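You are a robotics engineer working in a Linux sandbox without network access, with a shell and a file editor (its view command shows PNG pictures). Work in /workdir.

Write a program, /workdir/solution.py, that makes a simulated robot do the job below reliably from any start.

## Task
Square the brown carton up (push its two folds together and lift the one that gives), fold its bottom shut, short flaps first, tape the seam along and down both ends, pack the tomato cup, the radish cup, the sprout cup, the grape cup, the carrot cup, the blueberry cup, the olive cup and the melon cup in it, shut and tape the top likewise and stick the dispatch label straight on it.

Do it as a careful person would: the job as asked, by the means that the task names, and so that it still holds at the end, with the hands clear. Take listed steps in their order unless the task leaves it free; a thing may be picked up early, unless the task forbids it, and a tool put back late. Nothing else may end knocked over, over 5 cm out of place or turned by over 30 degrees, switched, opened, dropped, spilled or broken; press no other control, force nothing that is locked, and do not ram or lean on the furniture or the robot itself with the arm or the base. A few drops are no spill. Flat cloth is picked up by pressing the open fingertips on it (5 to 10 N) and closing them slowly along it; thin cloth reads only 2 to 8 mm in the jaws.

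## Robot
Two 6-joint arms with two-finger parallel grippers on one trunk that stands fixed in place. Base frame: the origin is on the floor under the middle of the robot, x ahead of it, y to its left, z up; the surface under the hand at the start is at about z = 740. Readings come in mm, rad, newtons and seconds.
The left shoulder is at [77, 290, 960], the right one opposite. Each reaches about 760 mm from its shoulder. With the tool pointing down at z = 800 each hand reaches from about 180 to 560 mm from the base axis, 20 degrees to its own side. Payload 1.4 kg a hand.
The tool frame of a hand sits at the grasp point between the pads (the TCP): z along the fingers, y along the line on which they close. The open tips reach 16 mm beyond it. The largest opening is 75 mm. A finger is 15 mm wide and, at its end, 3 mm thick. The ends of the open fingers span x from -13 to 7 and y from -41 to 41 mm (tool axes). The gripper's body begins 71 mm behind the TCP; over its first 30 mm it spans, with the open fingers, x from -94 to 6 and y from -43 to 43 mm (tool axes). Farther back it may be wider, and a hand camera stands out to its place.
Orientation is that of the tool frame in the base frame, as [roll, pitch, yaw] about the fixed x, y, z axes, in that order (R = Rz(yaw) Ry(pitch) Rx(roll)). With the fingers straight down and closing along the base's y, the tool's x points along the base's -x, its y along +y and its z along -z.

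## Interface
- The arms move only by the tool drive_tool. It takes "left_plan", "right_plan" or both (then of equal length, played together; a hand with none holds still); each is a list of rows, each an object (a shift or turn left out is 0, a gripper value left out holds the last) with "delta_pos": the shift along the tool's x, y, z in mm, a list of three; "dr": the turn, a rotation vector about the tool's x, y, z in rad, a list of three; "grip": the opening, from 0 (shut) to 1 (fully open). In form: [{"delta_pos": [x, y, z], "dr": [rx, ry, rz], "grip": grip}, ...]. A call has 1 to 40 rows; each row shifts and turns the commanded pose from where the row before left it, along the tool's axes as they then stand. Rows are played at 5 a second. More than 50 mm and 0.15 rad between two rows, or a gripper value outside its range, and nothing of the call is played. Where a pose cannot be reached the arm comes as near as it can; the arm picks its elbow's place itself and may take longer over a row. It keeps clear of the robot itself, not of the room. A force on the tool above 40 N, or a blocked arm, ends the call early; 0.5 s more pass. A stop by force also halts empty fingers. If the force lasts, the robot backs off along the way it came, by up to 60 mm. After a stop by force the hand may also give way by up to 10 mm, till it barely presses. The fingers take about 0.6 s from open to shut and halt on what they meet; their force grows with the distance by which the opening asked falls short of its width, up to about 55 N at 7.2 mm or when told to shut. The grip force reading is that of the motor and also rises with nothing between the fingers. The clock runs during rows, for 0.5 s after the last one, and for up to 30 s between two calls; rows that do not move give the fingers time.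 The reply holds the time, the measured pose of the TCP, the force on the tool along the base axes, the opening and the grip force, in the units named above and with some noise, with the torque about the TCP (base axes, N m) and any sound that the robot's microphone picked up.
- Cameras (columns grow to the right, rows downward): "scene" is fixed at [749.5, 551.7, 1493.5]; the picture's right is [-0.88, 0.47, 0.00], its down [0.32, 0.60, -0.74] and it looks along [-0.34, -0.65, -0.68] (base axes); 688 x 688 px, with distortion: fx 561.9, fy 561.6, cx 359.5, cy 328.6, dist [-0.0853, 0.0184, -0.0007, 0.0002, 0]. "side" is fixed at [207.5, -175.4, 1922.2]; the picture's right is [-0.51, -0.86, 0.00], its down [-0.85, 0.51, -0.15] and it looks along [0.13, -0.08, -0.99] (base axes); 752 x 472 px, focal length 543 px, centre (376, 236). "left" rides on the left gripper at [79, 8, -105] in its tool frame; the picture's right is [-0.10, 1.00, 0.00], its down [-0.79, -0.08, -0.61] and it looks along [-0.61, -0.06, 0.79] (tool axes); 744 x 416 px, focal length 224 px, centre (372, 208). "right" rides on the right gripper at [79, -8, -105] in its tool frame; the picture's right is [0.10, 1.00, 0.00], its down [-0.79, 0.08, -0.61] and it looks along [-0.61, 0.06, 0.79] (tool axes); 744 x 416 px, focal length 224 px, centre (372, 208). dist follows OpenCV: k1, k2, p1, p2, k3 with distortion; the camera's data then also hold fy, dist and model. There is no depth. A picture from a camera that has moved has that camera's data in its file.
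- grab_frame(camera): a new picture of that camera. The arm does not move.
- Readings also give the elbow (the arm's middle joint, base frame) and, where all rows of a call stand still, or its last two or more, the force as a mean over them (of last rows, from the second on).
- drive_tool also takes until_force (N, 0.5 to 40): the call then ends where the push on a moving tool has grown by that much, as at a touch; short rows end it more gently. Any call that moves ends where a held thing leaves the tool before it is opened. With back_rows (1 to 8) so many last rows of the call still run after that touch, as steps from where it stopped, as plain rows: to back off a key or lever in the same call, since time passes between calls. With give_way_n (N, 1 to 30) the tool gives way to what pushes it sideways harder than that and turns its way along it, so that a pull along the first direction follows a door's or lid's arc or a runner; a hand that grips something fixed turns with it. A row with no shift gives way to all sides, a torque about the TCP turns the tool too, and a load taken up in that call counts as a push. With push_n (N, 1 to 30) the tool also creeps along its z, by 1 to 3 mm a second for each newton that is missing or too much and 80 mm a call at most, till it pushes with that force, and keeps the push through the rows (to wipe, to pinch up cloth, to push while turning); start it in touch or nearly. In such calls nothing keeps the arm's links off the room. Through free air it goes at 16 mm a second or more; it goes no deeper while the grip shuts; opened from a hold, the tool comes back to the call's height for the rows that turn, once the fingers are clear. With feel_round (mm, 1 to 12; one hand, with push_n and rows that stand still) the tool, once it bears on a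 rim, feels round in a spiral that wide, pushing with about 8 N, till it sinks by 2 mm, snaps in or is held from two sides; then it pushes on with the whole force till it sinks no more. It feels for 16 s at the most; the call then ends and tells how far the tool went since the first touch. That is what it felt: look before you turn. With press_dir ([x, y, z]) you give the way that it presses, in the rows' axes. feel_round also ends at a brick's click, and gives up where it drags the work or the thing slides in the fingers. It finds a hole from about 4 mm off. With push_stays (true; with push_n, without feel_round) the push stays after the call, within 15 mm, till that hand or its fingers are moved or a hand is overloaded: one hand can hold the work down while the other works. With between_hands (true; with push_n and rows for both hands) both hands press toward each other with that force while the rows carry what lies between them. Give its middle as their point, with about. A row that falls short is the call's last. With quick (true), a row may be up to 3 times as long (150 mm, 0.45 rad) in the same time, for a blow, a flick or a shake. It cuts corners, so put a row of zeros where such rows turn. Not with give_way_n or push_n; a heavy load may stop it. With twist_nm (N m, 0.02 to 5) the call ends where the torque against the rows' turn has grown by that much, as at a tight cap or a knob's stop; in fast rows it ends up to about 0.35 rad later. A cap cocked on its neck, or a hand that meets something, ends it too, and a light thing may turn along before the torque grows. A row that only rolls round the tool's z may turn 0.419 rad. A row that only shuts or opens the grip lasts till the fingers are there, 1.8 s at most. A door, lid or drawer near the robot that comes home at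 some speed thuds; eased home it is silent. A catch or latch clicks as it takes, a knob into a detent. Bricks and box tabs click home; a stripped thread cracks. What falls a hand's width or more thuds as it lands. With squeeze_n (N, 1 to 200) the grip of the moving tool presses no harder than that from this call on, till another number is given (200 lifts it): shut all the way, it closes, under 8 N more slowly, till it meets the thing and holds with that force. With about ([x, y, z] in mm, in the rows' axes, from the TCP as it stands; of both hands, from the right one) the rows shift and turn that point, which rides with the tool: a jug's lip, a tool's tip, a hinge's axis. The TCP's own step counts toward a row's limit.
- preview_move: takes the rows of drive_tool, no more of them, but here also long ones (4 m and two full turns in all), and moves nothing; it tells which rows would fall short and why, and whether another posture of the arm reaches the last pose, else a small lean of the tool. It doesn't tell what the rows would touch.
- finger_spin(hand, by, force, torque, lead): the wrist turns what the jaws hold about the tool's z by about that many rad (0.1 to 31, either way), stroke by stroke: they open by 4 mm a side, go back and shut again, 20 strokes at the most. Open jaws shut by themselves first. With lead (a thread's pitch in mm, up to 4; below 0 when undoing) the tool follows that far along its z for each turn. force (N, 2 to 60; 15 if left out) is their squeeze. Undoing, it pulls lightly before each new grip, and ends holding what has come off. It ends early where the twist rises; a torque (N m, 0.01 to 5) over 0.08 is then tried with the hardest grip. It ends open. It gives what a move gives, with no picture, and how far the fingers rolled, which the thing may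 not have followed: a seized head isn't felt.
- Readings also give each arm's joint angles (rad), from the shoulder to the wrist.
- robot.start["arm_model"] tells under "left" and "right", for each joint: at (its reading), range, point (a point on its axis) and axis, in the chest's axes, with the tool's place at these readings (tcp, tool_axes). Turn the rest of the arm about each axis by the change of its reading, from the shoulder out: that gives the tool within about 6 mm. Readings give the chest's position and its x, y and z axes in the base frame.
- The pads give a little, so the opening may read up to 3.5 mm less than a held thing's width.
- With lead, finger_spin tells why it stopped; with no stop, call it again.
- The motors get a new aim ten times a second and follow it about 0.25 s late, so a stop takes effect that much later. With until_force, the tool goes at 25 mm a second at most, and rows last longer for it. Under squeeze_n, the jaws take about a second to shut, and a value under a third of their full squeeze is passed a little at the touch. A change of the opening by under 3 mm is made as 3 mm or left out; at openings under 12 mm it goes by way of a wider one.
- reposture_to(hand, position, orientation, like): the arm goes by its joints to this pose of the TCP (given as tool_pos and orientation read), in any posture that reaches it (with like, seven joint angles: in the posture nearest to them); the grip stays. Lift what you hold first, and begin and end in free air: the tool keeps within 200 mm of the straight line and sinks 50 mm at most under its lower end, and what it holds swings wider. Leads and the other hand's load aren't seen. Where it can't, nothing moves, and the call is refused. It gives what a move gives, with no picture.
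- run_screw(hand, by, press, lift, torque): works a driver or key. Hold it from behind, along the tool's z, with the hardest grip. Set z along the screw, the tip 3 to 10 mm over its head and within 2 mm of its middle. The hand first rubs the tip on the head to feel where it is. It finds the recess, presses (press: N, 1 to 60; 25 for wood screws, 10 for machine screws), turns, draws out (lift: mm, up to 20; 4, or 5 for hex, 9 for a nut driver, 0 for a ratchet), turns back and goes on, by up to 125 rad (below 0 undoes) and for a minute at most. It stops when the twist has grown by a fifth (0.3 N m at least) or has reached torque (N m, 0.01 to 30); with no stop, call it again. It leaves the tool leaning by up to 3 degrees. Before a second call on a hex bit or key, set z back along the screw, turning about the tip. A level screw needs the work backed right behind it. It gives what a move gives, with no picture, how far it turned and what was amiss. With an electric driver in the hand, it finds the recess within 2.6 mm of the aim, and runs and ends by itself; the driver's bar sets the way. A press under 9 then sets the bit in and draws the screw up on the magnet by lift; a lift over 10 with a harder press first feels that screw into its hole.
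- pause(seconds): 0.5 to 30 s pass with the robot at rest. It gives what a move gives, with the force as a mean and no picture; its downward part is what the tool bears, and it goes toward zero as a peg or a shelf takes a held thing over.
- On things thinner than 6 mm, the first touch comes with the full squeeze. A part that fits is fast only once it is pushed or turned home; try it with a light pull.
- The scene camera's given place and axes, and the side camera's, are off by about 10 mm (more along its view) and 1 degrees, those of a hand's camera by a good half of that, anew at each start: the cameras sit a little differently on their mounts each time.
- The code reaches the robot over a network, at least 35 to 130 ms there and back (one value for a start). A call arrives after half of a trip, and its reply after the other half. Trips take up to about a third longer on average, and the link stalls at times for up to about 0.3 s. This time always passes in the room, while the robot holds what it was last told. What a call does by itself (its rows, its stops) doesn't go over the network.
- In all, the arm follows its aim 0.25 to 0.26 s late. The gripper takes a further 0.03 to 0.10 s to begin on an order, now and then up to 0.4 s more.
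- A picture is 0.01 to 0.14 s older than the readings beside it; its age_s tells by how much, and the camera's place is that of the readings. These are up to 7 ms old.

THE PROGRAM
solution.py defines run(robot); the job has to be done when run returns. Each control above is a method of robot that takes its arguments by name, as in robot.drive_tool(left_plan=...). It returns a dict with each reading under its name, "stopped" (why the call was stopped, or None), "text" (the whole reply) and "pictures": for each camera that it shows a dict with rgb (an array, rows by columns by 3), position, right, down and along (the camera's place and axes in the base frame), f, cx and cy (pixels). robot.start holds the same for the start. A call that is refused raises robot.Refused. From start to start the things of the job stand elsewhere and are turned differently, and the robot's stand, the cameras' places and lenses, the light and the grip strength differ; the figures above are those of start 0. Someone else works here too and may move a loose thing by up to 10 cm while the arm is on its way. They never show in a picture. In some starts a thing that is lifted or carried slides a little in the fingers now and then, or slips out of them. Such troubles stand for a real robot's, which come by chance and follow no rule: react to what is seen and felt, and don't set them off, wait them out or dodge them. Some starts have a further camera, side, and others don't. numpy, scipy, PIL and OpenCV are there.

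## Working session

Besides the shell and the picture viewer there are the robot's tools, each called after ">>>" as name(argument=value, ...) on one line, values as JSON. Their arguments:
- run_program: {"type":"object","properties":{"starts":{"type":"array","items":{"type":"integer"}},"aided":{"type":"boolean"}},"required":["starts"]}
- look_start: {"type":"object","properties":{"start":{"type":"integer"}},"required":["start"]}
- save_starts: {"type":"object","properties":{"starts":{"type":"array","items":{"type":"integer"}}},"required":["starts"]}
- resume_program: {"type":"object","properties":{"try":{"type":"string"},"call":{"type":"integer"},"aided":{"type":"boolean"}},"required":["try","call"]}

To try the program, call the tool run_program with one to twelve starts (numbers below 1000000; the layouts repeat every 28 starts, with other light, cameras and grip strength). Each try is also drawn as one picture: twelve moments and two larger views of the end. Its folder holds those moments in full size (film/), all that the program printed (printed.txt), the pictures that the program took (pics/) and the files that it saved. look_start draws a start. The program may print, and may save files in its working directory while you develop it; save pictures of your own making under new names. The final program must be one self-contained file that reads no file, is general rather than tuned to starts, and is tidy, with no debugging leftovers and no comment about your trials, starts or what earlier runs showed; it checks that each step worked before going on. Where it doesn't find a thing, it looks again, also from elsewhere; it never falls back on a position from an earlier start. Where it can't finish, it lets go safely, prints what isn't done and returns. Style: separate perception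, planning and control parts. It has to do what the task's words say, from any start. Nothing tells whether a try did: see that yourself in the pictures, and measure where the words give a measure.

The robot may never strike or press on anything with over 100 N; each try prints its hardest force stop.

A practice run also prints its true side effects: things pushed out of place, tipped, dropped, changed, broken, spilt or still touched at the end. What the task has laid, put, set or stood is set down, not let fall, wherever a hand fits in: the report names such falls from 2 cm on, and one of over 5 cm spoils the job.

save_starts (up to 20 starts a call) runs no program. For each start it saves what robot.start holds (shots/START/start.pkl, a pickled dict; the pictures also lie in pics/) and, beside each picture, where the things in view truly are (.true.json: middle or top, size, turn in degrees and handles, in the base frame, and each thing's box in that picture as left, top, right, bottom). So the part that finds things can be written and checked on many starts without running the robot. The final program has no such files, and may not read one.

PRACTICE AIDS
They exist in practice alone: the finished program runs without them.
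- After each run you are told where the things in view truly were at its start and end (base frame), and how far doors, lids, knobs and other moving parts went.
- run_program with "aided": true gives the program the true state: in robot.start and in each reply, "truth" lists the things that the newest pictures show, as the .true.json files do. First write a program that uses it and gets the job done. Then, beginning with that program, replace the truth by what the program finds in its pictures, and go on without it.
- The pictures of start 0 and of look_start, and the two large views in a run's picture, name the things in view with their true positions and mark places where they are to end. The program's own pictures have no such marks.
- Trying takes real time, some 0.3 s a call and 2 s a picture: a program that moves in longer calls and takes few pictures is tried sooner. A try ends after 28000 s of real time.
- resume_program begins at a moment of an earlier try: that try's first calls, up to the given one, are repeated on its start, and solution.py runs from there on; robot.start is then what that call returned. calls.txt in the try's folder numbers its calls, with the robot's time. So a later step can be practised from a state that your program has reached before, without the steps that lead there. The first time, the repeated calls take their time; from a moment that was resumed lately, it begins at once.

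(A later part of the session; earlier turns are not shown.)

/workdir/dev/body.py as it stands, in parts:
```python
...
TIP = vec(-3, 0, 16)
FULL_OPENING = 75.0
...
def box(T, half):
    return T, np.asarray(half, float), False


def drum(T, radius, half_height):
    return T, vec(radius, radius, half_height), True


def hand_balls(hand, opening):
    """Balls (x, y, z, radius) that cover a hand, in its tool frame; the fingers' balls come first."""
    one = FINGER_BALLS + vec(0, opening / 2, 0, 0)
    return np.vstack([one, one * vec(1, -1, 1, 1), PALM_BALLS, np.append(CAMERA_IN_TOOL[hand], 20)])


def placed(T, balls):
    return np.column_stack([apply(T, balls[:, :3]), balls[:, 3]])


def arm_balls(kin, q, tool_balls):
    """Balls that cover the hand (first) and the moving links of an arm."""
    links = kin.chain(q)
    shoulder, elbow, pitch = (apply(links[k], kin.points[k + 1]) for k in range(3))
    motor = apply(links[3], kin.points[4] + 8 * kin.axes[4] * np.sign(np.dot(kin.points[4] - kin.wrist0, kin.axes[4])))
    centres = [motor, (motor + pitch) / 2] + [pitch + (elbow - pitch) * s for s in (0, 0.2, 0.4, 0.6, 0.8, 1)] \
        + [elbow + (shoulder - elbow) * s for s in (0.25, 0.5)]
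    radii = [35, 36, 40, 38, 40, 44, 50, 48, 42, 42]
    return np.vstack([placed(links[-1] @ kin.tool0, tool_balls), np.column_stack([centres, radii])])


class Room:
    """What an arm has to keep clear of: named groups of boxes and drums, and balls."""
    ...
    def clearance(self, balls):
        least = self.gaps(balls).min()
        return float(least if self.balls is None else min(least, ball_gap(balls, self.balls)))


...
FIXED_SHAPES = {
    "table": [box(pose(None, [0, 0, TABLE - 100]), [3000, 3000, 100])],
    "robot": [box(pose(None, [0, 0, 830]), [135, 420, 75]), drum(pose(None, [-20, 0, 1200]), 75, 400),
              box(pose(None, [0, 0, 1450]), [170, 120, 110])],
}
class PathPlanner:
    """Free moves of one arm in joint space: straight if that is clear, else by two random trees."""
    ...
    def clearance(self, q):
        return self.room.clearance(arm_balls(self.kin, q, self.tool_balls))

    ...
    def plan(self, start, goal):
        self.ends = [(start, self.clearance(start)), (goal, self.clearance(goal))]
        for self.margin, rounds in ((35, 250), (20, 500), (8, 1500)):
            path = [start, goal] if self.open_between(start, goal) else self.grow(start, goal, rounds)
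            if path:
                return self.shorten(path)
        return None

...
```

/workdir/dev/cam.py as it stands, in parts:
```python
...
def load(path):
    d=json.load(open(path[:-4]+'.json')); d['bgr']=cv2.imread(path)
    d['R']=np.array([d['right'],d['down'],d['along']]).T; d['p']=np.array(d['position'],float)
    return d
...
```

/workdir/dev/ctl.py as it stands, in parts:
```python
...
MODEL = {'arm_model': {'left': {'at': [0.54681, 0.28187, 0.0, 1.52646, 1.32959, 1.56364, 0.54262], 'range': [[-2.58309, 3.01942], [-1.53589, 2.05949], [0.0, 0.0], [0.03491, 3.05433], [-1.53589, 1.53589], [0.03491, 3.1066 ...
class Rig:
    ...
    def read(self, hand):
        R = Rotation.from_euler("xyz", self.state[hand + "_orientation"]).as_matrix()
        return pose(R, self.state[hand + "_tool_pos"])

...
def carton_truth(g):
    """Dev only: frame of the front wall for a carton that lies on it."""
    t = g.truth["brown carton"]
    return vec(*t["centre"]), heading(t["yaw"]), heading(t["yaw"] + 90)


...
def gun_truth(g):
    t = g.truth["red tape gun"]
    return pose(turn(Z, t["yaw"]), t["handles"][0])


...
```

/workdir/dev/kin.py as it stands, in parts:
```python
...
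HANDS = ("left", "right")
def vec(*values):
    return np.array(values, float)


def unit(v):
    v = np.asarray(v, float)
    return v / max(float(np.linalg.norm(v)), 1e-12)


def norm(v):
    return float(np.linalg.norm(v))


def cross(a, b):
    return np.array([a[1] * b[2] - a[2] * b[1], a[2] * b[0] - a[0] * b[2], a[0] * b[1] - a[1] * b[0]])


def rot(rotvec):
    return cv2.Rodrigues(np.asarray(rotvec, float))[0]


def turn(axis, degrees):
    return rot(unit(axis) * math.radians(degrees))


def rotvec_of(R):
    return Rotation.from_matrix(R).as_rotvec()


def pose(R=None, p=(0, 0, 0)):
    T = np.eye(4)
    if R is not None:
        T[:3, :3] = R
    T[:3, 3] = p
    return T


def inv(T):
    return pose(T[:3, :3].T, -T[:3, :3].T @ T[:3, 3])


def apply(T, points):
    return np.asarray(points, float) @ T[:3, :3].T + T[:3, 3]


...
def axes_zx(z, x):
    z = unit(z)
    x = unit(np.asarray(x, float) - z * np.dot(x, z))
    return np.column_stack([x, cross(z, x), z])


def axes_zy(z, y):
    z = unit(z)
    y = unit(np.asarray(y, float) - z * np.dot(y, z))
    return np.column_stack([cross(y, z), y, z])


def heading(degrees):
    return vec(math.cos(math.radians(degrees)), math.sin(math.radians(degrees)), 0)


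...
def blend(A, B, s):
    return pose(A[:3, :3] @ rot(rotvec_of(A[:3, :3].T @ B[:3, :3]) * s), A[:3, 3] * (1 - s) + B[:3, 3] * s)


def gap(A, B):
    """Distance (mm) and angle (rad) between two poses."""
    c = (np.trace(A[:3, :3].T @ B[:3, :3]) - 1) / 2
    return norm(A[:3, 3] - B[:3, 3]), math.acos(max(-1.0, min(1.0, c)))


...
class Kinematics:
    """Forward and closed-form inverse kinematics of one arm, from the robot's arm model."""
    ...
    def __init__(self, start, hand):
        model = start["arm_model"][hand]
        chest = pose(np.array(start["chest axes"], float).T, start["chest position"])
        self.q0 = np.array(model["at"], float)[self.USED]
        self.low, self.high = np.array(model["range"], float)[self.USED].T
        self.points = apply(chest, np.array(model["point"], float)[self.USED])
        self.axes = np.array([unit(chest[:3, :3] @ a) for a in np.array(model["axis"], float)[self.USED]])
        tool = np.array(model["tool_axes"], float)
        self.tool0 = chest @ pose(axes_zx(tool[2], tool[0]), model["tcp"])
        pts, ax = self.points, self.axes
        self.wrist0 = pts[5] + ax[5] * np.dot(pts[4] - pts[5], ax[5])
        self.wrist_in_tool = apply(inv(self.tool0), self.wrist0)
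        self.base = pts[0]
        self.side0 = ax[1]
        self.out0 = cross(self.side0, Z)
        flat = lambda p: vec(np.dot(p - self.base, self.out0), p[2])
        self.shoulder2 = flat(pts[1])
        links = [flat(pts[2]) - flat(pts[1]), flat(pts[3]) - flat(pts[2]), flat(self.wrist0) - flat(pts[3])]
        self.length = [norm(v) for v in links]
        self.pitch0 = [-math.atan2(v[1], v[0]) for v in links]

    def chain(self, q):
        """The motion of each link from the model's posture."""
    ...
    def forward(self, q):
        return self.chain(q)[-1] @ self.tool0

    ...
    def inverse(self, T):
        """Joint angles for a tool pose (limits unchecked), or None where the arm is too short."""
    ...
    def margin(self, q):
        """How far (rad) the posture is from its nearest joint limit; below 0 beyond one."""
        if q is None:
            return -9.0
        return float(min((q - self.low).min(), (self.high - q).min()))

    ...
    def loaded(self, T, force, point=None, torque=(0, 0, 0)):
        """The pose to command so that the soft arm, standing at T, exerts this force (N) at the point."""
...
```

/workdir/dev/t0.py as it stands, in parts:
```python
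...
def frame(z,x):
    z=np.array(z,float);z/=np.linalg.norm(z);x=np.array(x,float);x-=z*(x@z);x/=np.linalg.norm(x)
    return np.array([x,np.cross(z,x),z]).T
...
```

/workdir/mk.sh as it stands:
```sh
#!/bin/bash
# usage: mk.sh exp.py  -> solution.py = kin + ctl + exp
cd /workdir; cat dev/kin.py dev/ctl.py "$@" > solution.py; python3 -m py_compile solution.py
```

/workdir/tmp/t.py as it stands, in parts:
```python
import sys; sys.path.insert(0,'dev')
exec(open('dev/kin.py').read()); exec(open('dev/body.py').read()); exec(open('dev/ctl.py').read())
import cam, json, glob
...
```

View /workdir/tmp/m.png

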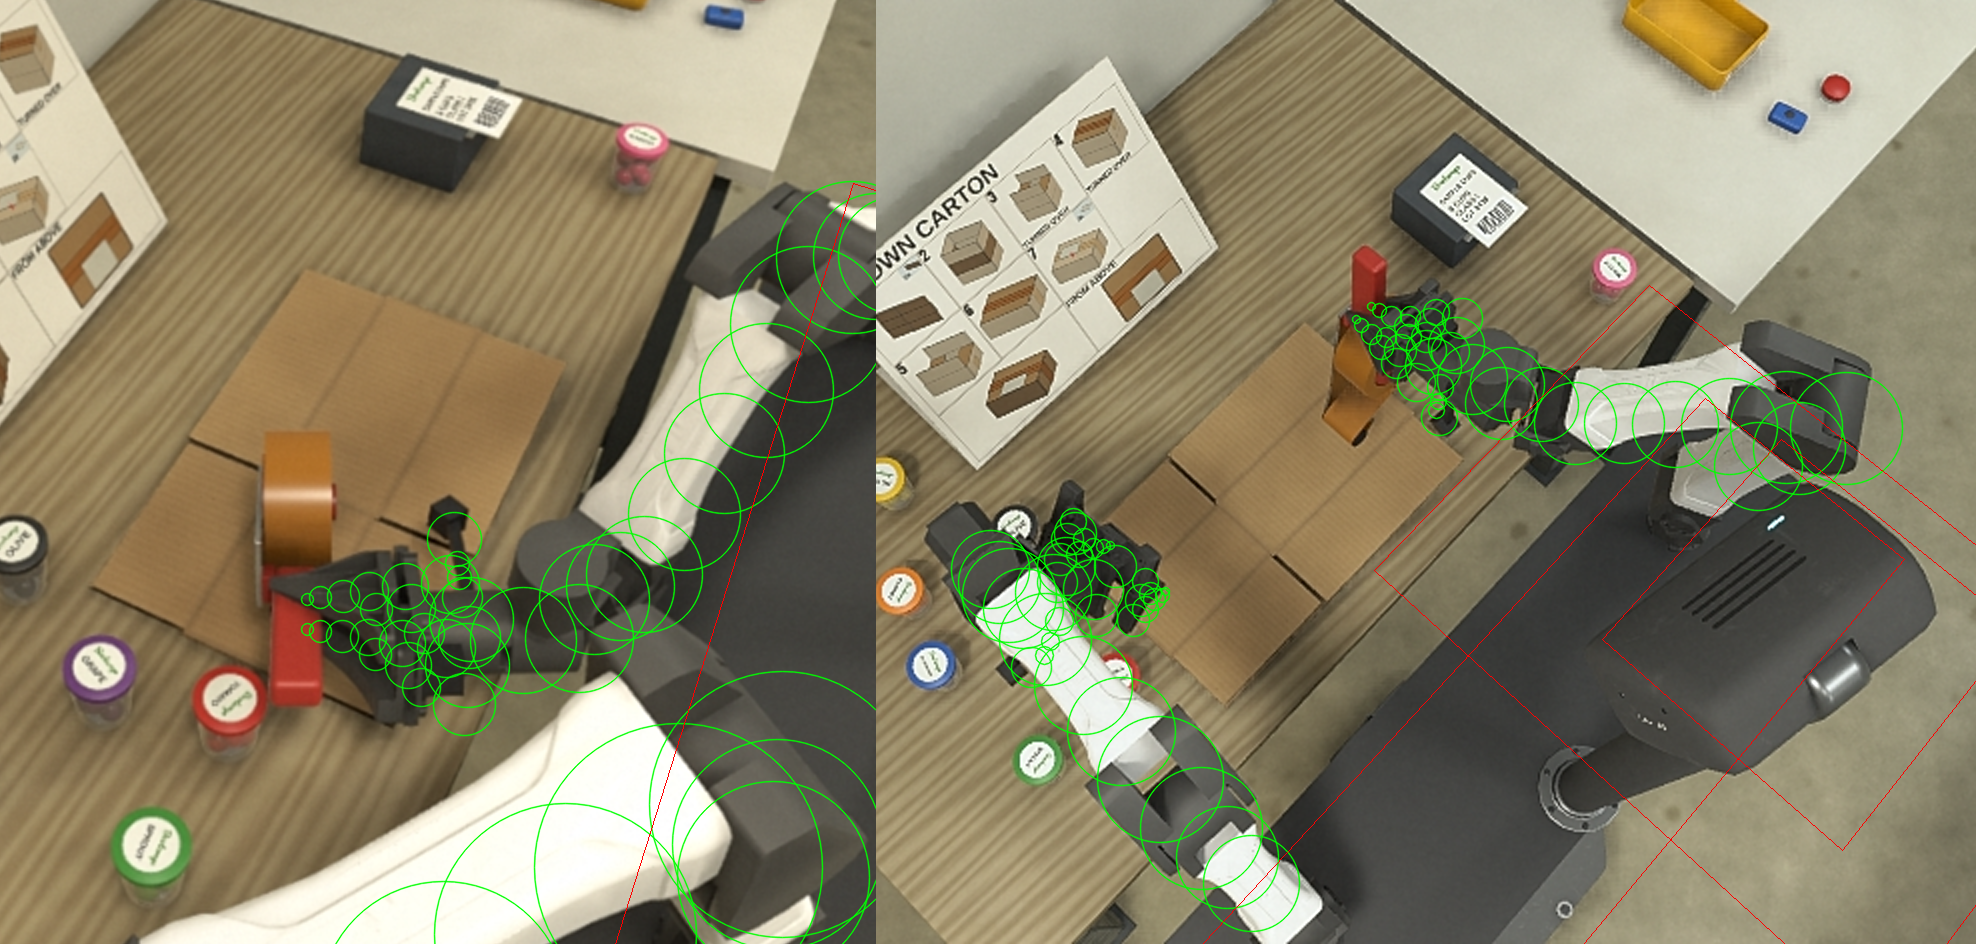

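```bash
cd /workdir; python3 - <<'EOF'
s=open('dev/body.py').read()
a=s.index("    motor = apply(links[3]"); b=s.index("    return np.vstack([placed(links[-1]")
s=s[:a]+'''    wrist = apply(links[3], kin.wrist0)
    motor = wrist + 1.4 * (apply(links[3], kin.points[4]) - wrist)
    along = unit(pitch - elbow)
    knee = elbow + 14 * along + 56 * cross(along, links[0][:3, :3] @ kin.side0)
    centres = [motor, (motor + pitch) / 2] + [pitch + (knee - pitch) * s for s in (0, 0.2, 0.4, 0.6, 0.8, 1)] \\
        + [elbow + (shoulder - elbow) * s for s in (0, 0.25, 0.5)]
    radii = [36, 36, 42, 38, 38, 42, 48, 48, 48, 42, 42]
'''+s[b:]
s=s.replace("box(pose(None, [0, 0, 830]), [135, 420, 75]), drum(pose(None, [-20, 0, 1200]), 75, 400)","box(pose(None, [0, 0, 830]), [125, 420, 70]), drum(pose(None, [-60, 0, 1200]), 70, 400)")
open('dev/body.py','w').write(s)
EOF
cat > tmp/lay.py <<'EOF'
exec(open('dev/kin.py').read())
import json,glob
def truth(s):
    d={}
    for f in glob.glob(f'shots/{s}/pics/*.true.json'):
        j=json.load(open(f)); j=j if isinstance(j,list) else j.get('things',j)
        for t in j: d[t['name']]=t
    return d
if __name__=='__main__':
  S=0.26; W,H=int(1560*S),int(1000*S)
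  out=np.full((H*7,W*4,3),255,np.uint8)
  for s in range(28):
    d=truth(s); im=out[s//4*H:(s//4+1)*H,s%4*W:(s%4+1)*W]
    P=lambda p:(int((780-p[1])*S),int((950-p[0])*S))
    def poly(c,yaw,pts,col):
        cv2.polylines(im,[np.array([P(vec(*c)+heading(yaw)*a+heading(yaw+90)*b) for a,b in pts],np.int32)],True,col,1,cv2.LINE_AA)
    rect=lambda a0,a1,b0,b1:[(a0,b0),(a1,b0),(a1,b1),(a0,b1)]
    poly((410,0,0),-90,rect(-129,129,-89,89),(0,200,0)); poly((0,0,0),0,rect(-50,120,-400,400),(150,150,150))
    cv2.rectangle(im,(0,0),(W-1,H-1),(200,200,200)); cv2.putText(im,str(s),(4,14),0,.5,(0,0,0))
    for n,t in d.items():
        if n.endswith('cup'): cv2.circle(im,P(t['centre']),int(28*S),(200,0,0),1,cv2.LINE_AA)
        elif n=='brown carton': poly(t['centre'],t['yaw'],rect(-125,295,-134,134),(0,100,200))
        elif n=='red tape gun' and 'handles' in t:
            o=t['handles'][0]; poly(o,t['yaw'],rect(-60,60,-11,11),(0,0,255))
            cv2.circle(im,P(vec(*o)+heading(t['yaw'])*118+heading(t['yaw']+90)*26),int(55*S),(0,0,255)); cv2.circle(im,P(vec(*o)+heading(t['yaw'])*232-heading(t['yaw']+90)*41),4,(0,0,0))
        elif n=='dispatch label': poly(t['centre'],t['yaw'],rect(-45,45,-57,85),(0,0,0))
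        elif 'leaflet' in n or 'sheet' in n or 'card' in n and 'carton' not in n: poly(t['centre'],t.get('yaw',0),rect(-190,190,-60,60),(150,0,150))
    if s==0: print({n:t for n,t in d.items() if 'cup' not in n and 'carton' not in n})
  cv2.imwrite('tmp/m.png',out)
EOF
python3 tmp/lay.py
```

```text
{'dispatch label': {'name': 'dispatch label', 'centre': [388.0, -591.0, 815.0], 'size': [76.0, 114.0, 0.0], 'yaw': -86.0, 'tilt': 0, 'foot_top_z': [814.0, 816.0]}}
```

View /workdir/tmp/m.png

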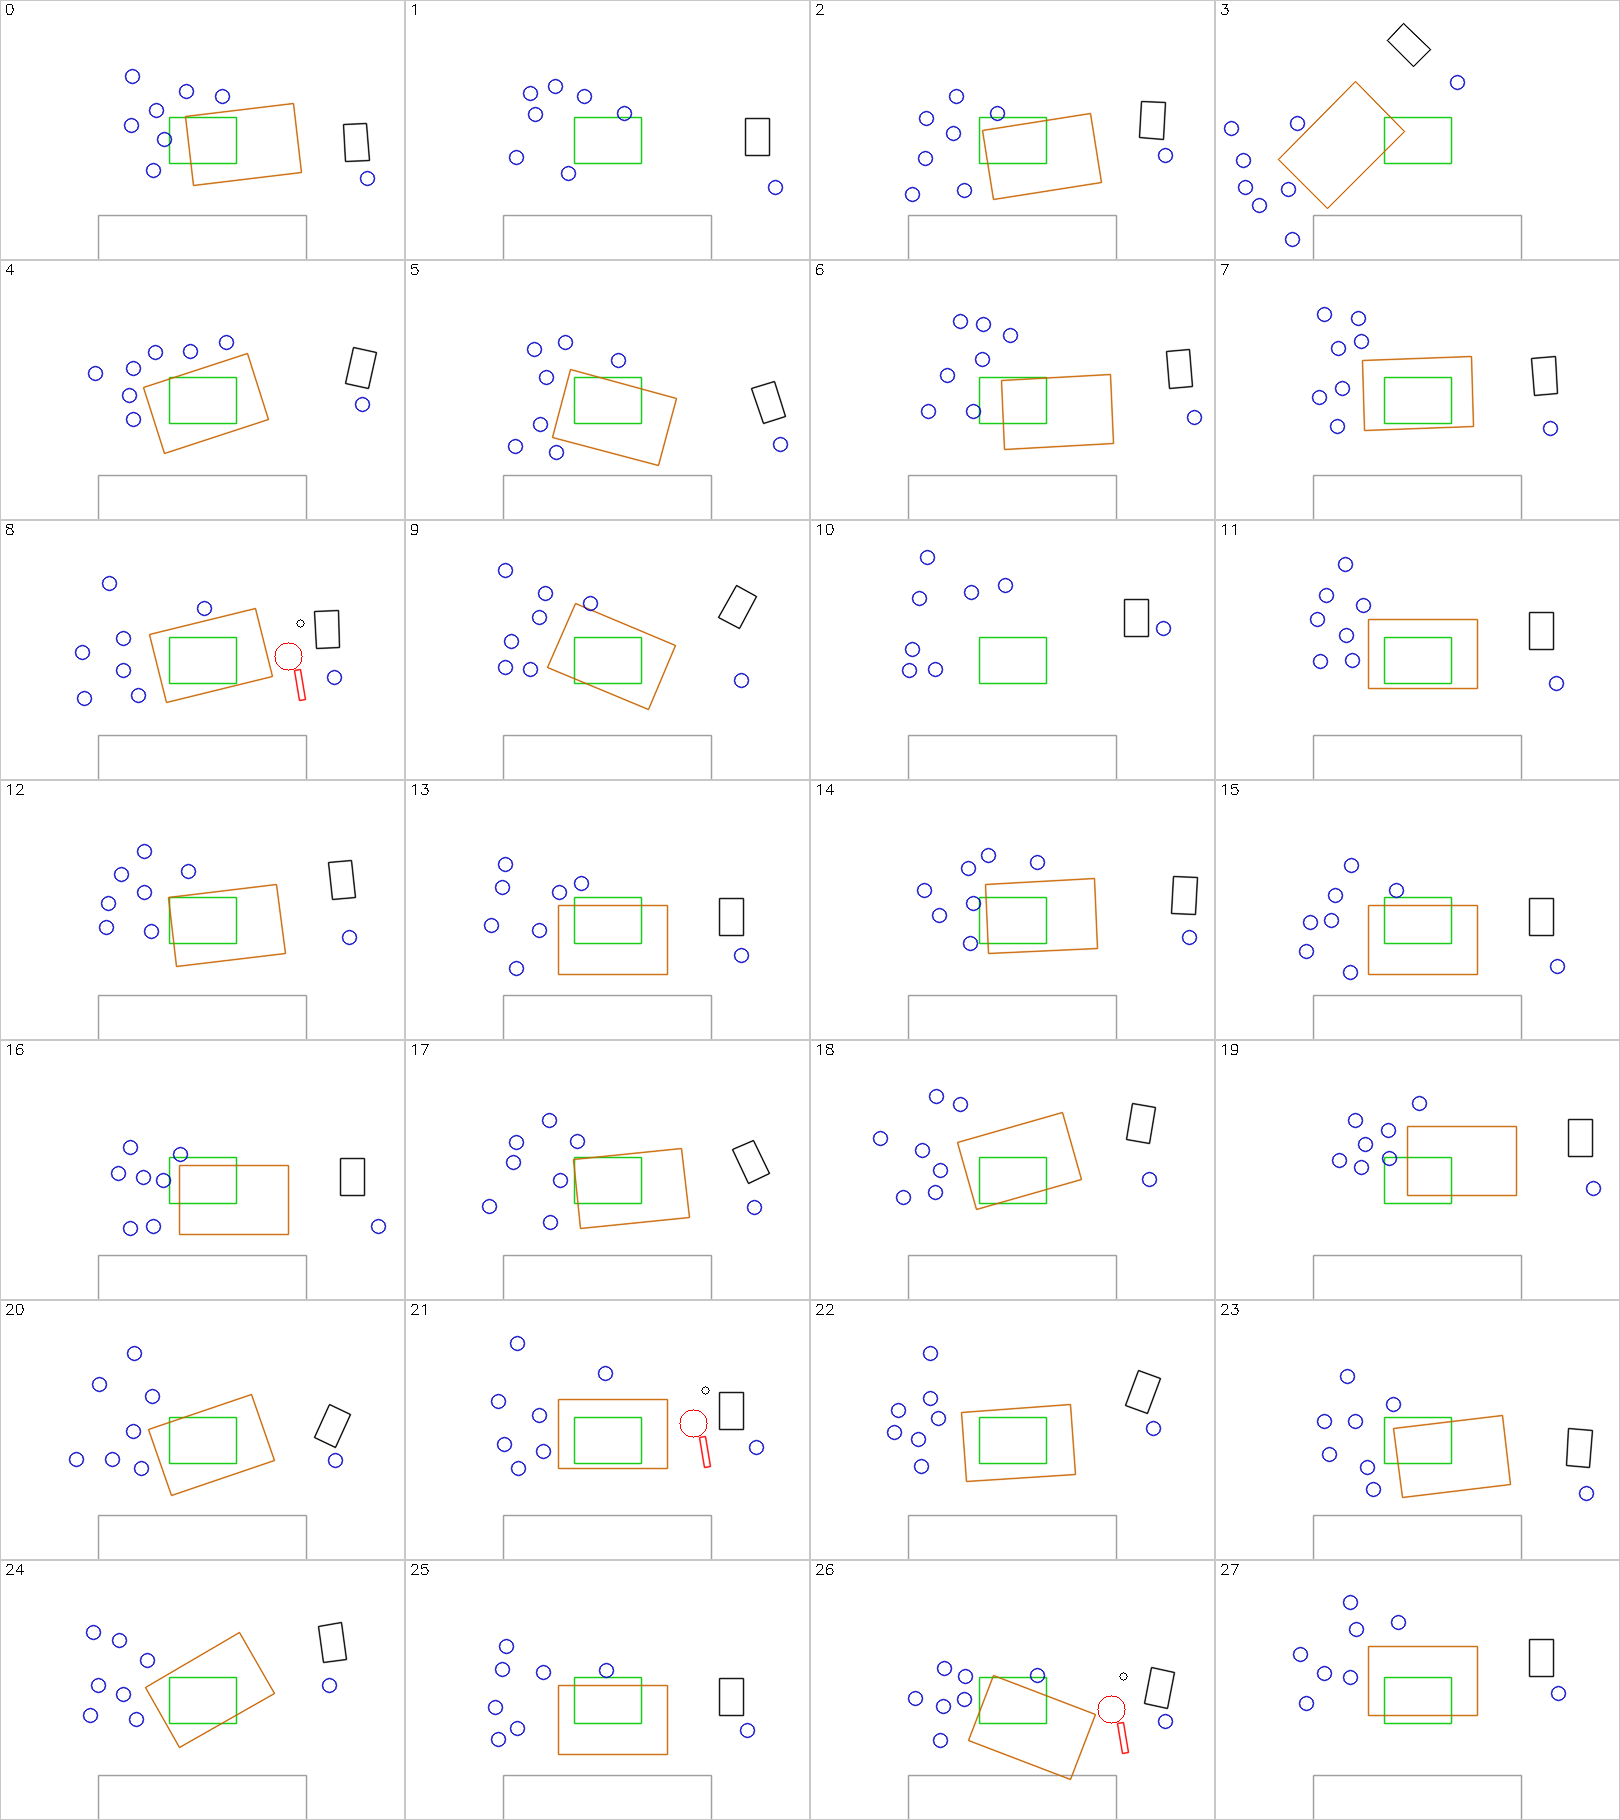

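```bash
cd /workdir; python3 - <<'EOF'
s=open('dev/kin.py').read()
s=s.replace("""        self.pitch0 = [-math.atan2(v[1], v[0]) for v in links]
""","""        self.pitch0 = [-math.atan2(v[1], v[0]) for v in links]
        self.low[2] = self.q0[2] - (self.pitch0[1] - self.pitch0[0]) + 0.15
""")
open('dev/kin.py','w').write(s)
EOF
cat > dev/world.py <<'EOF'


# ------------------------------------------------------ what is known of the job

CUP_RADIUS, CUP_HEIGHT = 27.0, 60.0
HALF_LENGTH, HALF_WIDTH, HALF_HEIGHT, BOARD, FLAP = 125.0, 85.0, 48.0, 4.0, 86.0
SIDES = ("left", "right", "near", "far")
ROLLER, ROLLER_RADIUS = vec(232, -41, 0), 14.0
GUN_BALLS = np.array([[-45, 0, 0, 22], [-15, 0, 0, 22], [118, 26, 0, 52], [90, 50, 0, 30], [146, 50, 0, 30],
                      [118, 55, 0, 30], [146, 2, 0, 30], [90, 2, 0, 30], [185, -10, 0, 28], [218, -20, 14, 16],
                      [218, -20, -14, 16], [232, -41, 14, 14], [232, -41, -14, 14]], float)


class Carton:
    """The carton as a ring of four walls. Its frame has x along the length, toward the robot's right, and z
    through the opening that is being worked on. Flap angles run from 0 (straight on) to 90 (shut)."""

    def __init__(self, T, skew=90.0, upper=None, lower=None):
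        self.T, self.skew = T, skew
        self.upper = dict(upper or dict.fromkeys(SIDES, 0.0))
        self.lower = dict(lower or dict.fromkeys(SIDES, 0.0))

    def but(self, T=None, skew=None, **upper):
        return Carton(self.T if T is None else T, self.skew if skew is None else skew, {**self.upper, **upper},
                      self.lower)

    def wall(self, side):
        """A wall's frame (x along it, y outward, z as the carton's) at its middle, and its half length."""
        slant = vec(cosd(self.skew), sind(self.skew), 0)
        across = vec(slant[1], -slant[0], 0)
        out, middle, half = {"left": (-across, -X * HALF_LENGTH, HALF_WIDTH), "right": (across, X * HALF_LENGTH, HALF_WIDTH),
                             "near": (-Y, -slant * HALF_WIDTH, HALF_LENGTH), "far": (Y, slant * HALF_WIDTH, HALF_LENGTH)}[side]
        return self.T @ pose(axes_zy(Z, out), middle + out * BOARD / 2), half

    def flap(self, side, angle=None, upper=True):
        """A flap's frame on the middle of its crease: x along the crease, y out of its face, z toward its edge."""
        W, half = self.wall(side)
        if angle is None:
            angle = (self.upper if upper else self.lower)[side]
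        height = HALF_HEIGHT - (BOARD if half == HALF_WIDTH else 0)
        return W @ pose(None if upper else turn(Y, 180)) @ pose(turn(X, angle), Z * height)

    def flap_shape(self, side, angle=None, upper=True):
        return box(self.flap(side, angle, upper) @ pose(None, Z * FLAP / 2), [self.wall(side)[1] - 2, BOARD / 2, FLAP / 2])

    def groups(self):
        walls = [box(W, [half + 2, BOARD / 2, HALF_HEIGHT]) for W, half in map(self.wall, SIDES)]
        out = {"carton": walls + [self.flap_shape(side, upper=False) for side in SIDES]}
        return {**out, **{side + " flap": [self.flap_shape(side)] for side in SIDES}}


def gun_shapes(G):
    return [box(G, [60, 12, 20]), drum(G @ pose(None, [118, 26, 2]), 55, 30), drum(G @ pose(None, ROLLER), 15, 28),
            box(G @ pose(turn(Z, -55), [197, 0, 0]), [55, 16, 28]), box(G @ pose(None, [150, -10, -27]), [85, 35, 2])]


def feeder_shapes(L):
    """L is the label's frame: y along its length, away from the end that stands out."""
    return [box(L @ pose(None, [0, 28, -38]), [50, 58, 38]), box(L, [38, 57, 1])]


class World:
    def __init__(self):
        self.cups, self.carton, self.gun, self.label, self.leaflet = {}, None, None, None, []

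    def groups(self):
        out = dict(FIXED_SHAPES)
        out.update({name: [drum(pose(None, p + Z * CUP_HEIGHT / 2), CUP_RADIUS + 1, CUP_HEIGHT / 2)] for name, p in self.cups.items()})
        if self.carton is not None:
            out.update(self.carton.groups())
        if self.gun is not None:
            out["gun"] = gun_shapes(self.gun)
        if self.label is not None:
            out["feeder"] = feeder_shapes(self.label)
        if self.leaflet:
            out["leaflet"] = self.leaflet
        return out


# ------------------------------------------------------- planning: hand poses

def strain(kin, T, room, tool_balls, skip=None, want=25.0):
    """How awkward a tool pose is: 0 with room to spare, 1 at a joint's end or in touch, more beyond.
    The balls that `skip` picks may touch. Also gives the arm's balls."""
    q = kin.inverse(T)
    if q is None:
        return 6 + norm(T[:3, 3] - kin.base) / 200, None
    balls = arm_balls(kin, q, tool_balls)
    tested = balls if skip is None else np.delete(balls, skip, 0)
    return max(0.0, 1 - kin.margin(q) / 0.35, 1 - room.clearance(tested) / want), balls


def minimise(cost, seeds, spread, rounds=14, brood=14, seed=1):
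    """A small evolution strategy: the best parameters near the seeds, and their cost."""
    random = np.random.default_rng(seed)
    spread = np.asarray(spread, float)
    pool = sorted(((cost(np.asarray(s, float)), k, np.asarray(s, float)) for k, s in enumerate(seeds)))
    for k in range(rounds):
        parents = pool[:max(1, 4 - 4 * k // rounds)]
        scale = 0.85 ** (k * 14 / rounds)
        for j in range(brood):
            child = parents[j % len(parents)][2] + random.normal(0, 1, len(spread)) * spread * scale
            pool.append((cost(child), len(seeds) + k * brood + j, child))
        pool = sorted(pool)[:4]
    return pool[0][2], pool[0][0]
EOF
cat > dev/arms.py <<'EOF'


# ----------------------------------------------------------------- control

class Trouble(Exception):
    """A step cannot go on as planned."""


def between(start, poses, step, swing):
    """Evenly spaced poses from the start through the given ones."""
    out = []
    for goal in poses:
        far, angle = gap(start, goal)
        count = max(1, math.ceil(far / step - 1e-6), math.ceil(angle / swing - 1e-6))
        out += [blend(start, goal, (k + 1) / count) for k in range(count)]
        start = goal
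    return out


class Arms:
    """Both arms: readings, the commanded poses, and moves given as poses in the base frame."""

    def __init__(self, robot, world):
        self.robot, self.world, self.state = robot, world, robot.start
        self.kin = {hand: Kinematics(robot.start, hand) for hand in HANDS}
        self.aim = {hand: self.read(hand) for hand in HANDS}
        self.load = {hand: np.zeros((0, 4)) for hand in HANDS}

    def read(self, hand):
        R = Rotation.from_euler("xyz", self.state[hand + "_orientation"]).as_matrix()
        return pose(R, self.state[hand + "_tool_pos"])

    def joints(self, hand):
        return np.array(self.state[hand + "_joint angles"], float)[Kinematics.USED]

    def force(self, hand):
        return np.array(self.state[hand + "_ft_force"], float)

    def opening(self, hand):
        return float(self.state[hand + "_opening"])

    def tool_balls(self, hand, opening=None):
        return np.vstack([hand_balls(hand, self.opening(hand) if opening is None else opening), self.load[hand]])

    def room(self, hand):
        """All that this hand has to keep clear of, with the other arm where it is now."""
        other = HANDS[1 - HANDS.index(hand)]
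        return Room(self.world.groups(), arm_balls(self.kin[other], self.joints(other), self.tool_balls(other)))

    def play(self, paths, grips=None, **options):
        """Plays poses, one a row, for one hand or both. Gives None, or why the move ended early."""
        count = max(len(path) for path in paths.values())
        for first in range(0, count, 40):
            plans = {}
            for hand, path in paths.items():
                rows = []
                for k in range(first, min(first + 40, count)):
                    T = path[min(k, len(path) - 1)]
                    step = inv(self.aim[hand]) @ T
                    rows.append({"delta_pos": step[:3, 3].tolist(), "dr": rotvec_of(step[:3, :3]).tolist()})
                    self.aim[hand] = T
                if grips and grips.get(hand) is not None:
                    rows[0]["grip"] = min(1.0, max(0.0, grips[hand] / FULL_OPENING))
                plans[hand + "_plan"] = rows
            self.state = self.robot.drive_tool(**plans, **options)
            why = self.state["stopped"] or ("out of reach" if "out of reach" in self.state["text"] else None)
            if why:
                self.aim.update({hand: self.read(hand) for hand in paths})
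                return why
        return None

    def move(self, hand, *poses, step=25.0, swing=0.11, grip=None, **options):
        return self.play({hand: between(self.aim[hand], poses, step, swing)}, {hand: grip}, **options)

    def both(self, pairs, step=25.0, swing=0.11, grips=None, **options):
        """Moves both hands in step through pairs of poses (left, right)."""
        paths, last = {hand: [] for hand in HANDS}, [self.aim[hand] for hand in HANDS]
        for pair in pairs:
            count = max(len(between(a, [b], step, swing)) for a, b in zip(last, pair))
            for hand, a, b in zip(HANDS, last, pair):
                paths[hand] += [blend(a, b, (k + 1) / count) for k in range(count)]
            last = pair
        return self.play(paths, grips, **options)

    def grip(self, hand, opening, rows=1, **options):
        return self.play({hand: [self.aim[hand]] * rows}, {hand: opening}, **options)

    def travel(self, hand, goal, grip=None, room=None, pace=1.0):
        """Goes to a pose by a clear way; the fingers go to the given opening (mm) meanwhile."""
        kin = self.kin[hand]
        target = kin.inverse(goal)
        if kin.margin(target) < -0.1:
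            raise Trouble("a pose is out of the %s arm's reach" % hand)
        balls = self.tool_balls(hand, max(self.opening(hand), grip or 0))
        for attempt in range(3):
            start = kin.inverse(self.aim[hand])
            start = self.joints(hand) if start is None else start
            way = PathPlanner(kin, room or self.room(hand), balls, attempt).plan(start, target)
            if way is None:
                break
            rows, last, before = [], self.aim[hand], self.aim[hand]
            for a, b in zip(way, way[1:]):
                for s in np.linspace(0, 1, 2 + int(np.abs(b - a).max() / 0.012))[1:]:
                    T = kin.forward(a + (b - a) * s)
                    far, angle = gap(last, T)
                    if far > 38 * pace or angle > 0.13:
                        rows.append(before)
                        last = before
                    before = T
            if self.play({hand: between(self.aim[hand], rows + [goal], 48, 0.148)}, {hand: grip}) is None:
                return
        raise Trouble("no clear way for the %s arm" % hand)
EOF
cat >> dev/kin.py <<'EOF'
EOF
python3 - <<'EOF'
s=open('/workdir/dev/kin.py').read()
s=s.replace('''def rot(rotvec):''','''def sind(degrees):
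    return math.sin(math.radians(degrees))


def cosd(degrees):
    return math.cos(math.radians(degrees))


def rot(rotvec):''')
open('/workdir/dev/kin.py','w').write(s)
c=open('/workdir/dev/ctl.py').read()
model=[l for l in c.split('\n') if l.startswith('MODEL')][0]
open('/workdir/dev/tools.py','w').write('\n\n# ------------------------------------------------------------- dev tools\nimport sys, pickle, os\nnp.set_printoptions(precision=1, suppress=True, linewidth=220)\n'+model+'''

class Spy:
    """Dev wrapper round the robot: logs calls, keeps the newest truth."""
    def __init__(self, robot):
        self.r = robot; self.Refused = robot.Refused; self.calls = 0
        self.start = dict(robot.start)
        if "arm_model" not in self.start: self.start.update(MODEL)
        self.truth = {}; self.note(robot.start); self.verbose = True; self.arms = None
    def note(self, r):
        self.fresh = {t["name"]: t for t in r.get("truth", []) or []}
        self.truth.update(self.fresh)
    def grab_frame(self, camera):
        r = self.r.grab_frame(camera=camera); self.calls += 1; self.note(r); return r
    def preview_move(self, **k):
        self.calls += 1; return self.r.preview_move(**k)
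    def pause(self, **k):
        self.calls += 1; return self.r.pause(**k)
    def drive_tool(self, **k):
        r = self.r.drive_tool(**k); self.calls += 1
        f = sys._getframe(1)
        while f.f_code.co_name in ("play", "move", "both", "grip") and f.f_back: f = f.f_back
        tag = f.f_code.co_name
        if tag == "travel": tag = f.f_back.f_code.co_name + ">"; f = f.f_back
        s = "%3d %5.1f %-16s" % (self.calls, r["t"], "%s:%d" % (tag[:12], f.f_lineno))
        for h in HANDS:
            if h + "_plan" in k and self.arms:
                T = pose(Rotation.from_euler("xyz", r[h + "_orientation"]).as_matrix(), r[h + "_tool_pos"]); A = self.arms.aim[h]
                s += " %s%s e%s a%.0f F%s o%.1f" % (h[0].upper(), np.round(T[:3, 3]).astype(int), np.round(T[:3, 3] - A[:3, 3]).astype(int), math.degrees(gap(T, A)[1]), np.round(r[h + "_ft_force"]).astype(int), r[h + "_opening"])
        extra = [l for l in r["text"].split("\\n") if l.strip() and not l.startswith(("t:", "left_", "right_", "stops so", "stopped in", "chest", "left joints", "right joints", "truth", "hardest"))]
        s += " " + (r["stopped"] or "")[:90] + " | ".join(extra)[:170]
        if self.verbose or r["stopped"] or extra: print(s)
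        with open("log.txt", "a") as o:
            o.write(repr({"n": self.calls, "tag": tag, "aim": {h: self.arms.aim[h].tolist() for h in HANDS} if self.arms else None, "s": {a: v for a, v in r.items() if a not in ("pictures", "text")}}) + "\\n")
        return r
    def angles(self, *cams):
        self.truth = {k: v for k, v in self.truth.items() if "carton" not in k}
        for c in cams or ("scene",): self.grab_frame(c)
        c = self.truth.get("brown carton")
        print("      ", " ".join("%s=%d" % ("".join(w[0] for w in n.split()[2:]), t["now"]) for n, t in self.truth.items() if "now" in t), (c["centre"], c["yaw"], c["tilt"]) if c else "")


def setup(robot):
    spy = Spy(robot); world = World(); arms = Arms(spy, world); spy.arms = arms
    return spy, world, arms


def truth_things(spy, world):
    for n, t in spy.truth.items():
        if n.endswith(" cup"): world.cups[n] = vec(*t["centre"]) - Z * 30
        elif n == "dispatch label": world.label = pose(turn(Z, t["yaw"]), t["centre"])
        elif n == "red tape gun" and t["centre"][2] < 775: world.gun = pose(turn(Z, t["yaw"]), t["handles"][0])


def tool_at(p, R, point=TIP):
    return pose(R, p - R @ point)


def wall_grip(p, a, e, psi, side=1):
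    return tool_at(p, axes_zx(a * cosd(psi) + e * sind(psi), side * (a * sind(psi) - e * cosd(psi))))
''')
open('/workdir/mk.sh','w').write('''#!/bin/bash
# usage: mk.sh exp.py  -> solution.py = kin body world arms tools + exp
cd /workdir; cat dev/kin.py dev/body.py dev/world.py dev/arms.py dev/tools.py "$@" > solution.py; python3 -m py_compile solution.py
''')
EOF
cat > dev/e10.py <<'EOF'


def quarter(spy, world, arms, c1, ph, psi=(30,30), lift=0):
    C=world.carton; c0=C.T[:3,3]+Z*lift; ex=C.T[:3,0]; ey=cross(Z,ex)
    def at(h,c,f,out=0,F=0):
        a=ex if h=='left' else -ex; p=c-a*(129+out)
        return arms.kin[h].loaded(wall_grip(p,a,ey*cosd(f)-Z*sind(f),psi[h=='right']),a*F,p)
    pair=lambda *a:[at(h,*a) for h in HANDS]
    for h in HANDS:
        print(h,'strain',strain(arms.kin[h],at(h,c0,ph,25),arms.room(h),hand_balls(h,75))[0])
        arms.travel(h,at(h,c0,ph,25),grip=75)
    arms.both([pair(c0,ph,0,7)],step=6); spy.angles()
    h0,h1=c0[2]-740,c1[2]-740
    path=[(c0+Z*25,ph)]
    for k in np.linspace(0,1,7)[1:]:
        c=c0+(c1-c0)*k; c[2]=740+h0*cosd(90*k)+h1*sind(90*k)+20
        path.append((c,ph+90*k))
    for part in (path[:1],path[1:4],path[4:]):
        arms.both([pair(c,f,0,7) for c,f in part],step=12,swing=0.08); spy.angles()
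    arms.both([pair(c1,ph+90,0,7)],step=5); spy.angles()
    arms.both([pair(c1,ph+90,30,0)],step=8); spy.angles()


def run(robot):
    spy,world,arms=setup(robot)
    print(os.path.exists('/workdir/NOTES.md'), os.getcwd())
    spy.angles('scene','side'); truth_things(spy,world)
    world.gun=pose(turn(Z,10),[365,-367,769])
    ex=-Y
    world.carton=Carton(pose(axes_zx(-X,ex),vec(441,-103,829)),84)
    t=lambda p:tool_at(p,axes_zy(-Z+X*0.2+Y*0.4,Y))
    arms.grip('right',0)
    T=t(vec(350,-245,800)); print(strain(arms.kin['right'],T,arms.room('right'),hand_balls('right',0))[0])
    T=t(vec(441,-243,850)); print(strain(arms.kin['right'],T,arms.room('right'),hand_balls('right',0))[0])
    arms.travel('right',t(vec(441,-246,815)))
    arms.move('right',t(vec(441,-215,800)),t(vec(441,-180,785)),t(vec(441,-128,785)),step=12)
    arms.move('right',t(vec(441,-160,800))); spy.angles()
    c=spy.truth['brown carton']; ex=heading(c['yaw'])
    world.carton=Carton(pose(axes_zx(cross(ex,Z),ex),vec(*c['centre'])+Z*87+ex*7),85)
    quarter(spy,world,arms,vec(410,0,874),30)
    print({k:(v.get('centre'),v.get('now')) for k,v in spy.truth.items() if 'carton' in k})
EOF
./mk.sh dev/e10.py
```

```text
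(no output)
```

>>> resume_program(try="025_start11", call=23, aided=true)

```text
start 11: the program crashed; ended at 38 s after 6 calls; force stops 3, the hardest at 60 N; side effects: cup carton right is still touched; cup carton back is still touched; cup carton left is still touched; picture: runs/027_start11/film.png
truly, at the start (base frame, mm): brown carton middle [435.0, 65.0, 742.0], turned -90.0 degrees; tomato cup middle [408.0, 251.0, 770.0], turned 72.0 degrees; brown carton inside top [393.0, 65.0, 828.0], turned -90.0 degrees; radish cup middle [323.0, -532.0, 770.0], turned 174.0 degrees; sprout cup middle [404.0, 373.0, 770.0], turned 97.0 degrees; grape cup middle [504.0, 273.0, 770.0], turned 157.0 degrees; carrot cup middle [660.0, 352.0, 770.0], turned 110.0 degrees; blueberry cup middle [569.0, 384.0, 770.0], turned 164.0 degrees; olive cup middle [620.0, 210.0, 770.0], turned -94.0 degrees; melon cup middle [778.0, 278.0, 770.0], turned -145.0 degrees; dispatch label middle [510.0, -475.0, 815.0], turned -90.0 degrees; brown carton back bottom flap middle [344.0, -105.0, 752.0], turned to 0.0 degrees (shut 90.0, open 0.0); brown carton front bottom flap middle [344.0, 65.0, 742.0], turned to 0.0 degrees (shut 90.0, open 0.0); brown carton left bottom flap middle [348.0, 105.0, 749.0], turned to 0.0 degrees (shut 90.0, open 0.0); brown carton back wall middle [435.0, -105.0, 752.0], turned to 178.0 degrees (shut 90.0, open 0.0); brown carton left wall middle [435.0, 105.0, 749.0], turned to 2.0 degrees (shut 90.0, open 0.0)
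truly, at the end (base frame, mm): brown carton middle [450.0, -35.0, 744.0], turned -83.0 degrees; tomato cup middle [364.0, 320.0, 770.0], turned 76.0 degrees; brown carton inside top [408.0, -38.0, 831.0], turned -83.0 degrees; radish cup middle [323.0, -532.0, 770.0], turned 174.0 degrees; sprout cup middle [404.0, 373.0, 770.0], turned 97.0 degrees; grape cup middle [504.0, 273.0, 770.0], turned 157.0 degrees; carrot cup middle [660.0, 352.0, 770.0], turned 110.0 degrees; blueberry cup middle [569.0, 384.0, 770.0], turned 164.0 degrees; olive cup middle [620.0, 210.0, 770.0], turned -94.0 degrees; melon cup middle [778.0, 278.0, 770.0], turned -145.0 degrees; dispatch label middle [510.0, -475.0, 815.0], turned -90.0 degrees; brown carton left wall middle [441.0, 36.0, 810.0], turned to 49.1 degrees (shut 90.0, open 0.0); brown carton right wall middle [470.0, -215.0, 813.0], turned to 49.1 degrees (shut 90.0, open 0.0); brown carton right bottom flap middle [384.0, -225.0, 813.0], turned to -0.0 degrees (shut 90.0, open 0.0); brown carton back wall middle [462.0, -143.0, 879.0], turned to 131.0 degrees (shut 90.0, open 0.0); brown carton left top flap middle [528.0, 46.0, 810.0], turned to 1.0 degrees (shut 90.0, open 0.0)
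truly, parts that move: brown carton back bottom flap turns from 90 (shut) to 0 (open) degrees: 0 at the start, 0 to 0 on the way, 0 at the end; brown carton front bottom flap turns from 90 (shut) to 0 (open) degrees: 0 at the start, 0 to 0 on the way, 0 at the end; brown carton left bottom flap turns from 90 (shut) to 0 (open) degrees: 0 at the start, 0 to 0 on the way, 0 at the end; brown carton back wall turns from 90 (shut) to 0 (open) degrees: 178 at the start, 130.9 to 178 on the way, 131 at the end; brown carton left wall turns from 90 (shut) to 0 (open) degrees: 2 at the start, 2 to 49.2 on the way, 49.1 at the end; brown carton left top flap turns from 90 (shut) to 0 (open) degrees: 1.4 at the start, 1 to 1.4 on the way, 1 at the end; brown carton right wall turns from 90 (shut) to 0 (open) degrees: 47.6 at the start, 26.7 to 49.1 on the way, 49.1 at the end; brown carton right bottom flap turns from 90 (shut) to 0 (open) degrees: -0 at the start, -0 to -0 on the way, -0 at the end
True /workdir/runs/027_start11
       rw=47 lw=47 bw=132 rbf=0 ([436.0, -95.0, 742.0], -90.0, 0)
  3  34.6 run:707          R[ 425 -322  884] e[ 4 -4  9] a3 F[  0 -19   9] o25.9 
1.1527504417080936
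0.9920401636911685
  4  35.7 run>:710         R[ 442 -300  886] e[  7 -48  57] a30 F[ -3 -14   8] o29.5 stopped in row 3 (right hand): the force on the tool passed its limit at 42 N (the reading
  5  37.0 run>:710         R[ 454 -274  887] e[ 19 -22  58] a25 F[ 0 -9  7] o31.0 stopped in row 4 (right hand): the force on the tool passed its limit at 60 N (the reading
  6  38.1 run>:710         R[ 461 -260  892] e[26 -8 63] a25 F[-2 -9  8] o28.3 stopped in row 3 (right hand): the force on the tool passed its limit at 59 N (the reading
Traceback (most recent call last):
  File "solution.py", line 710, in run
    arms.travel('right',t(vec(441,-246,815)))
    ~~~~~~~~~~~^^^^^^^^^^^^^^^^^^^^^^^^^^^^^^
  File "solution.py", line 610, in travel
    raise Trouble("no clear way for the %s arm" % hand)
<run_path>.Trouble: no clear way for the right arm
```

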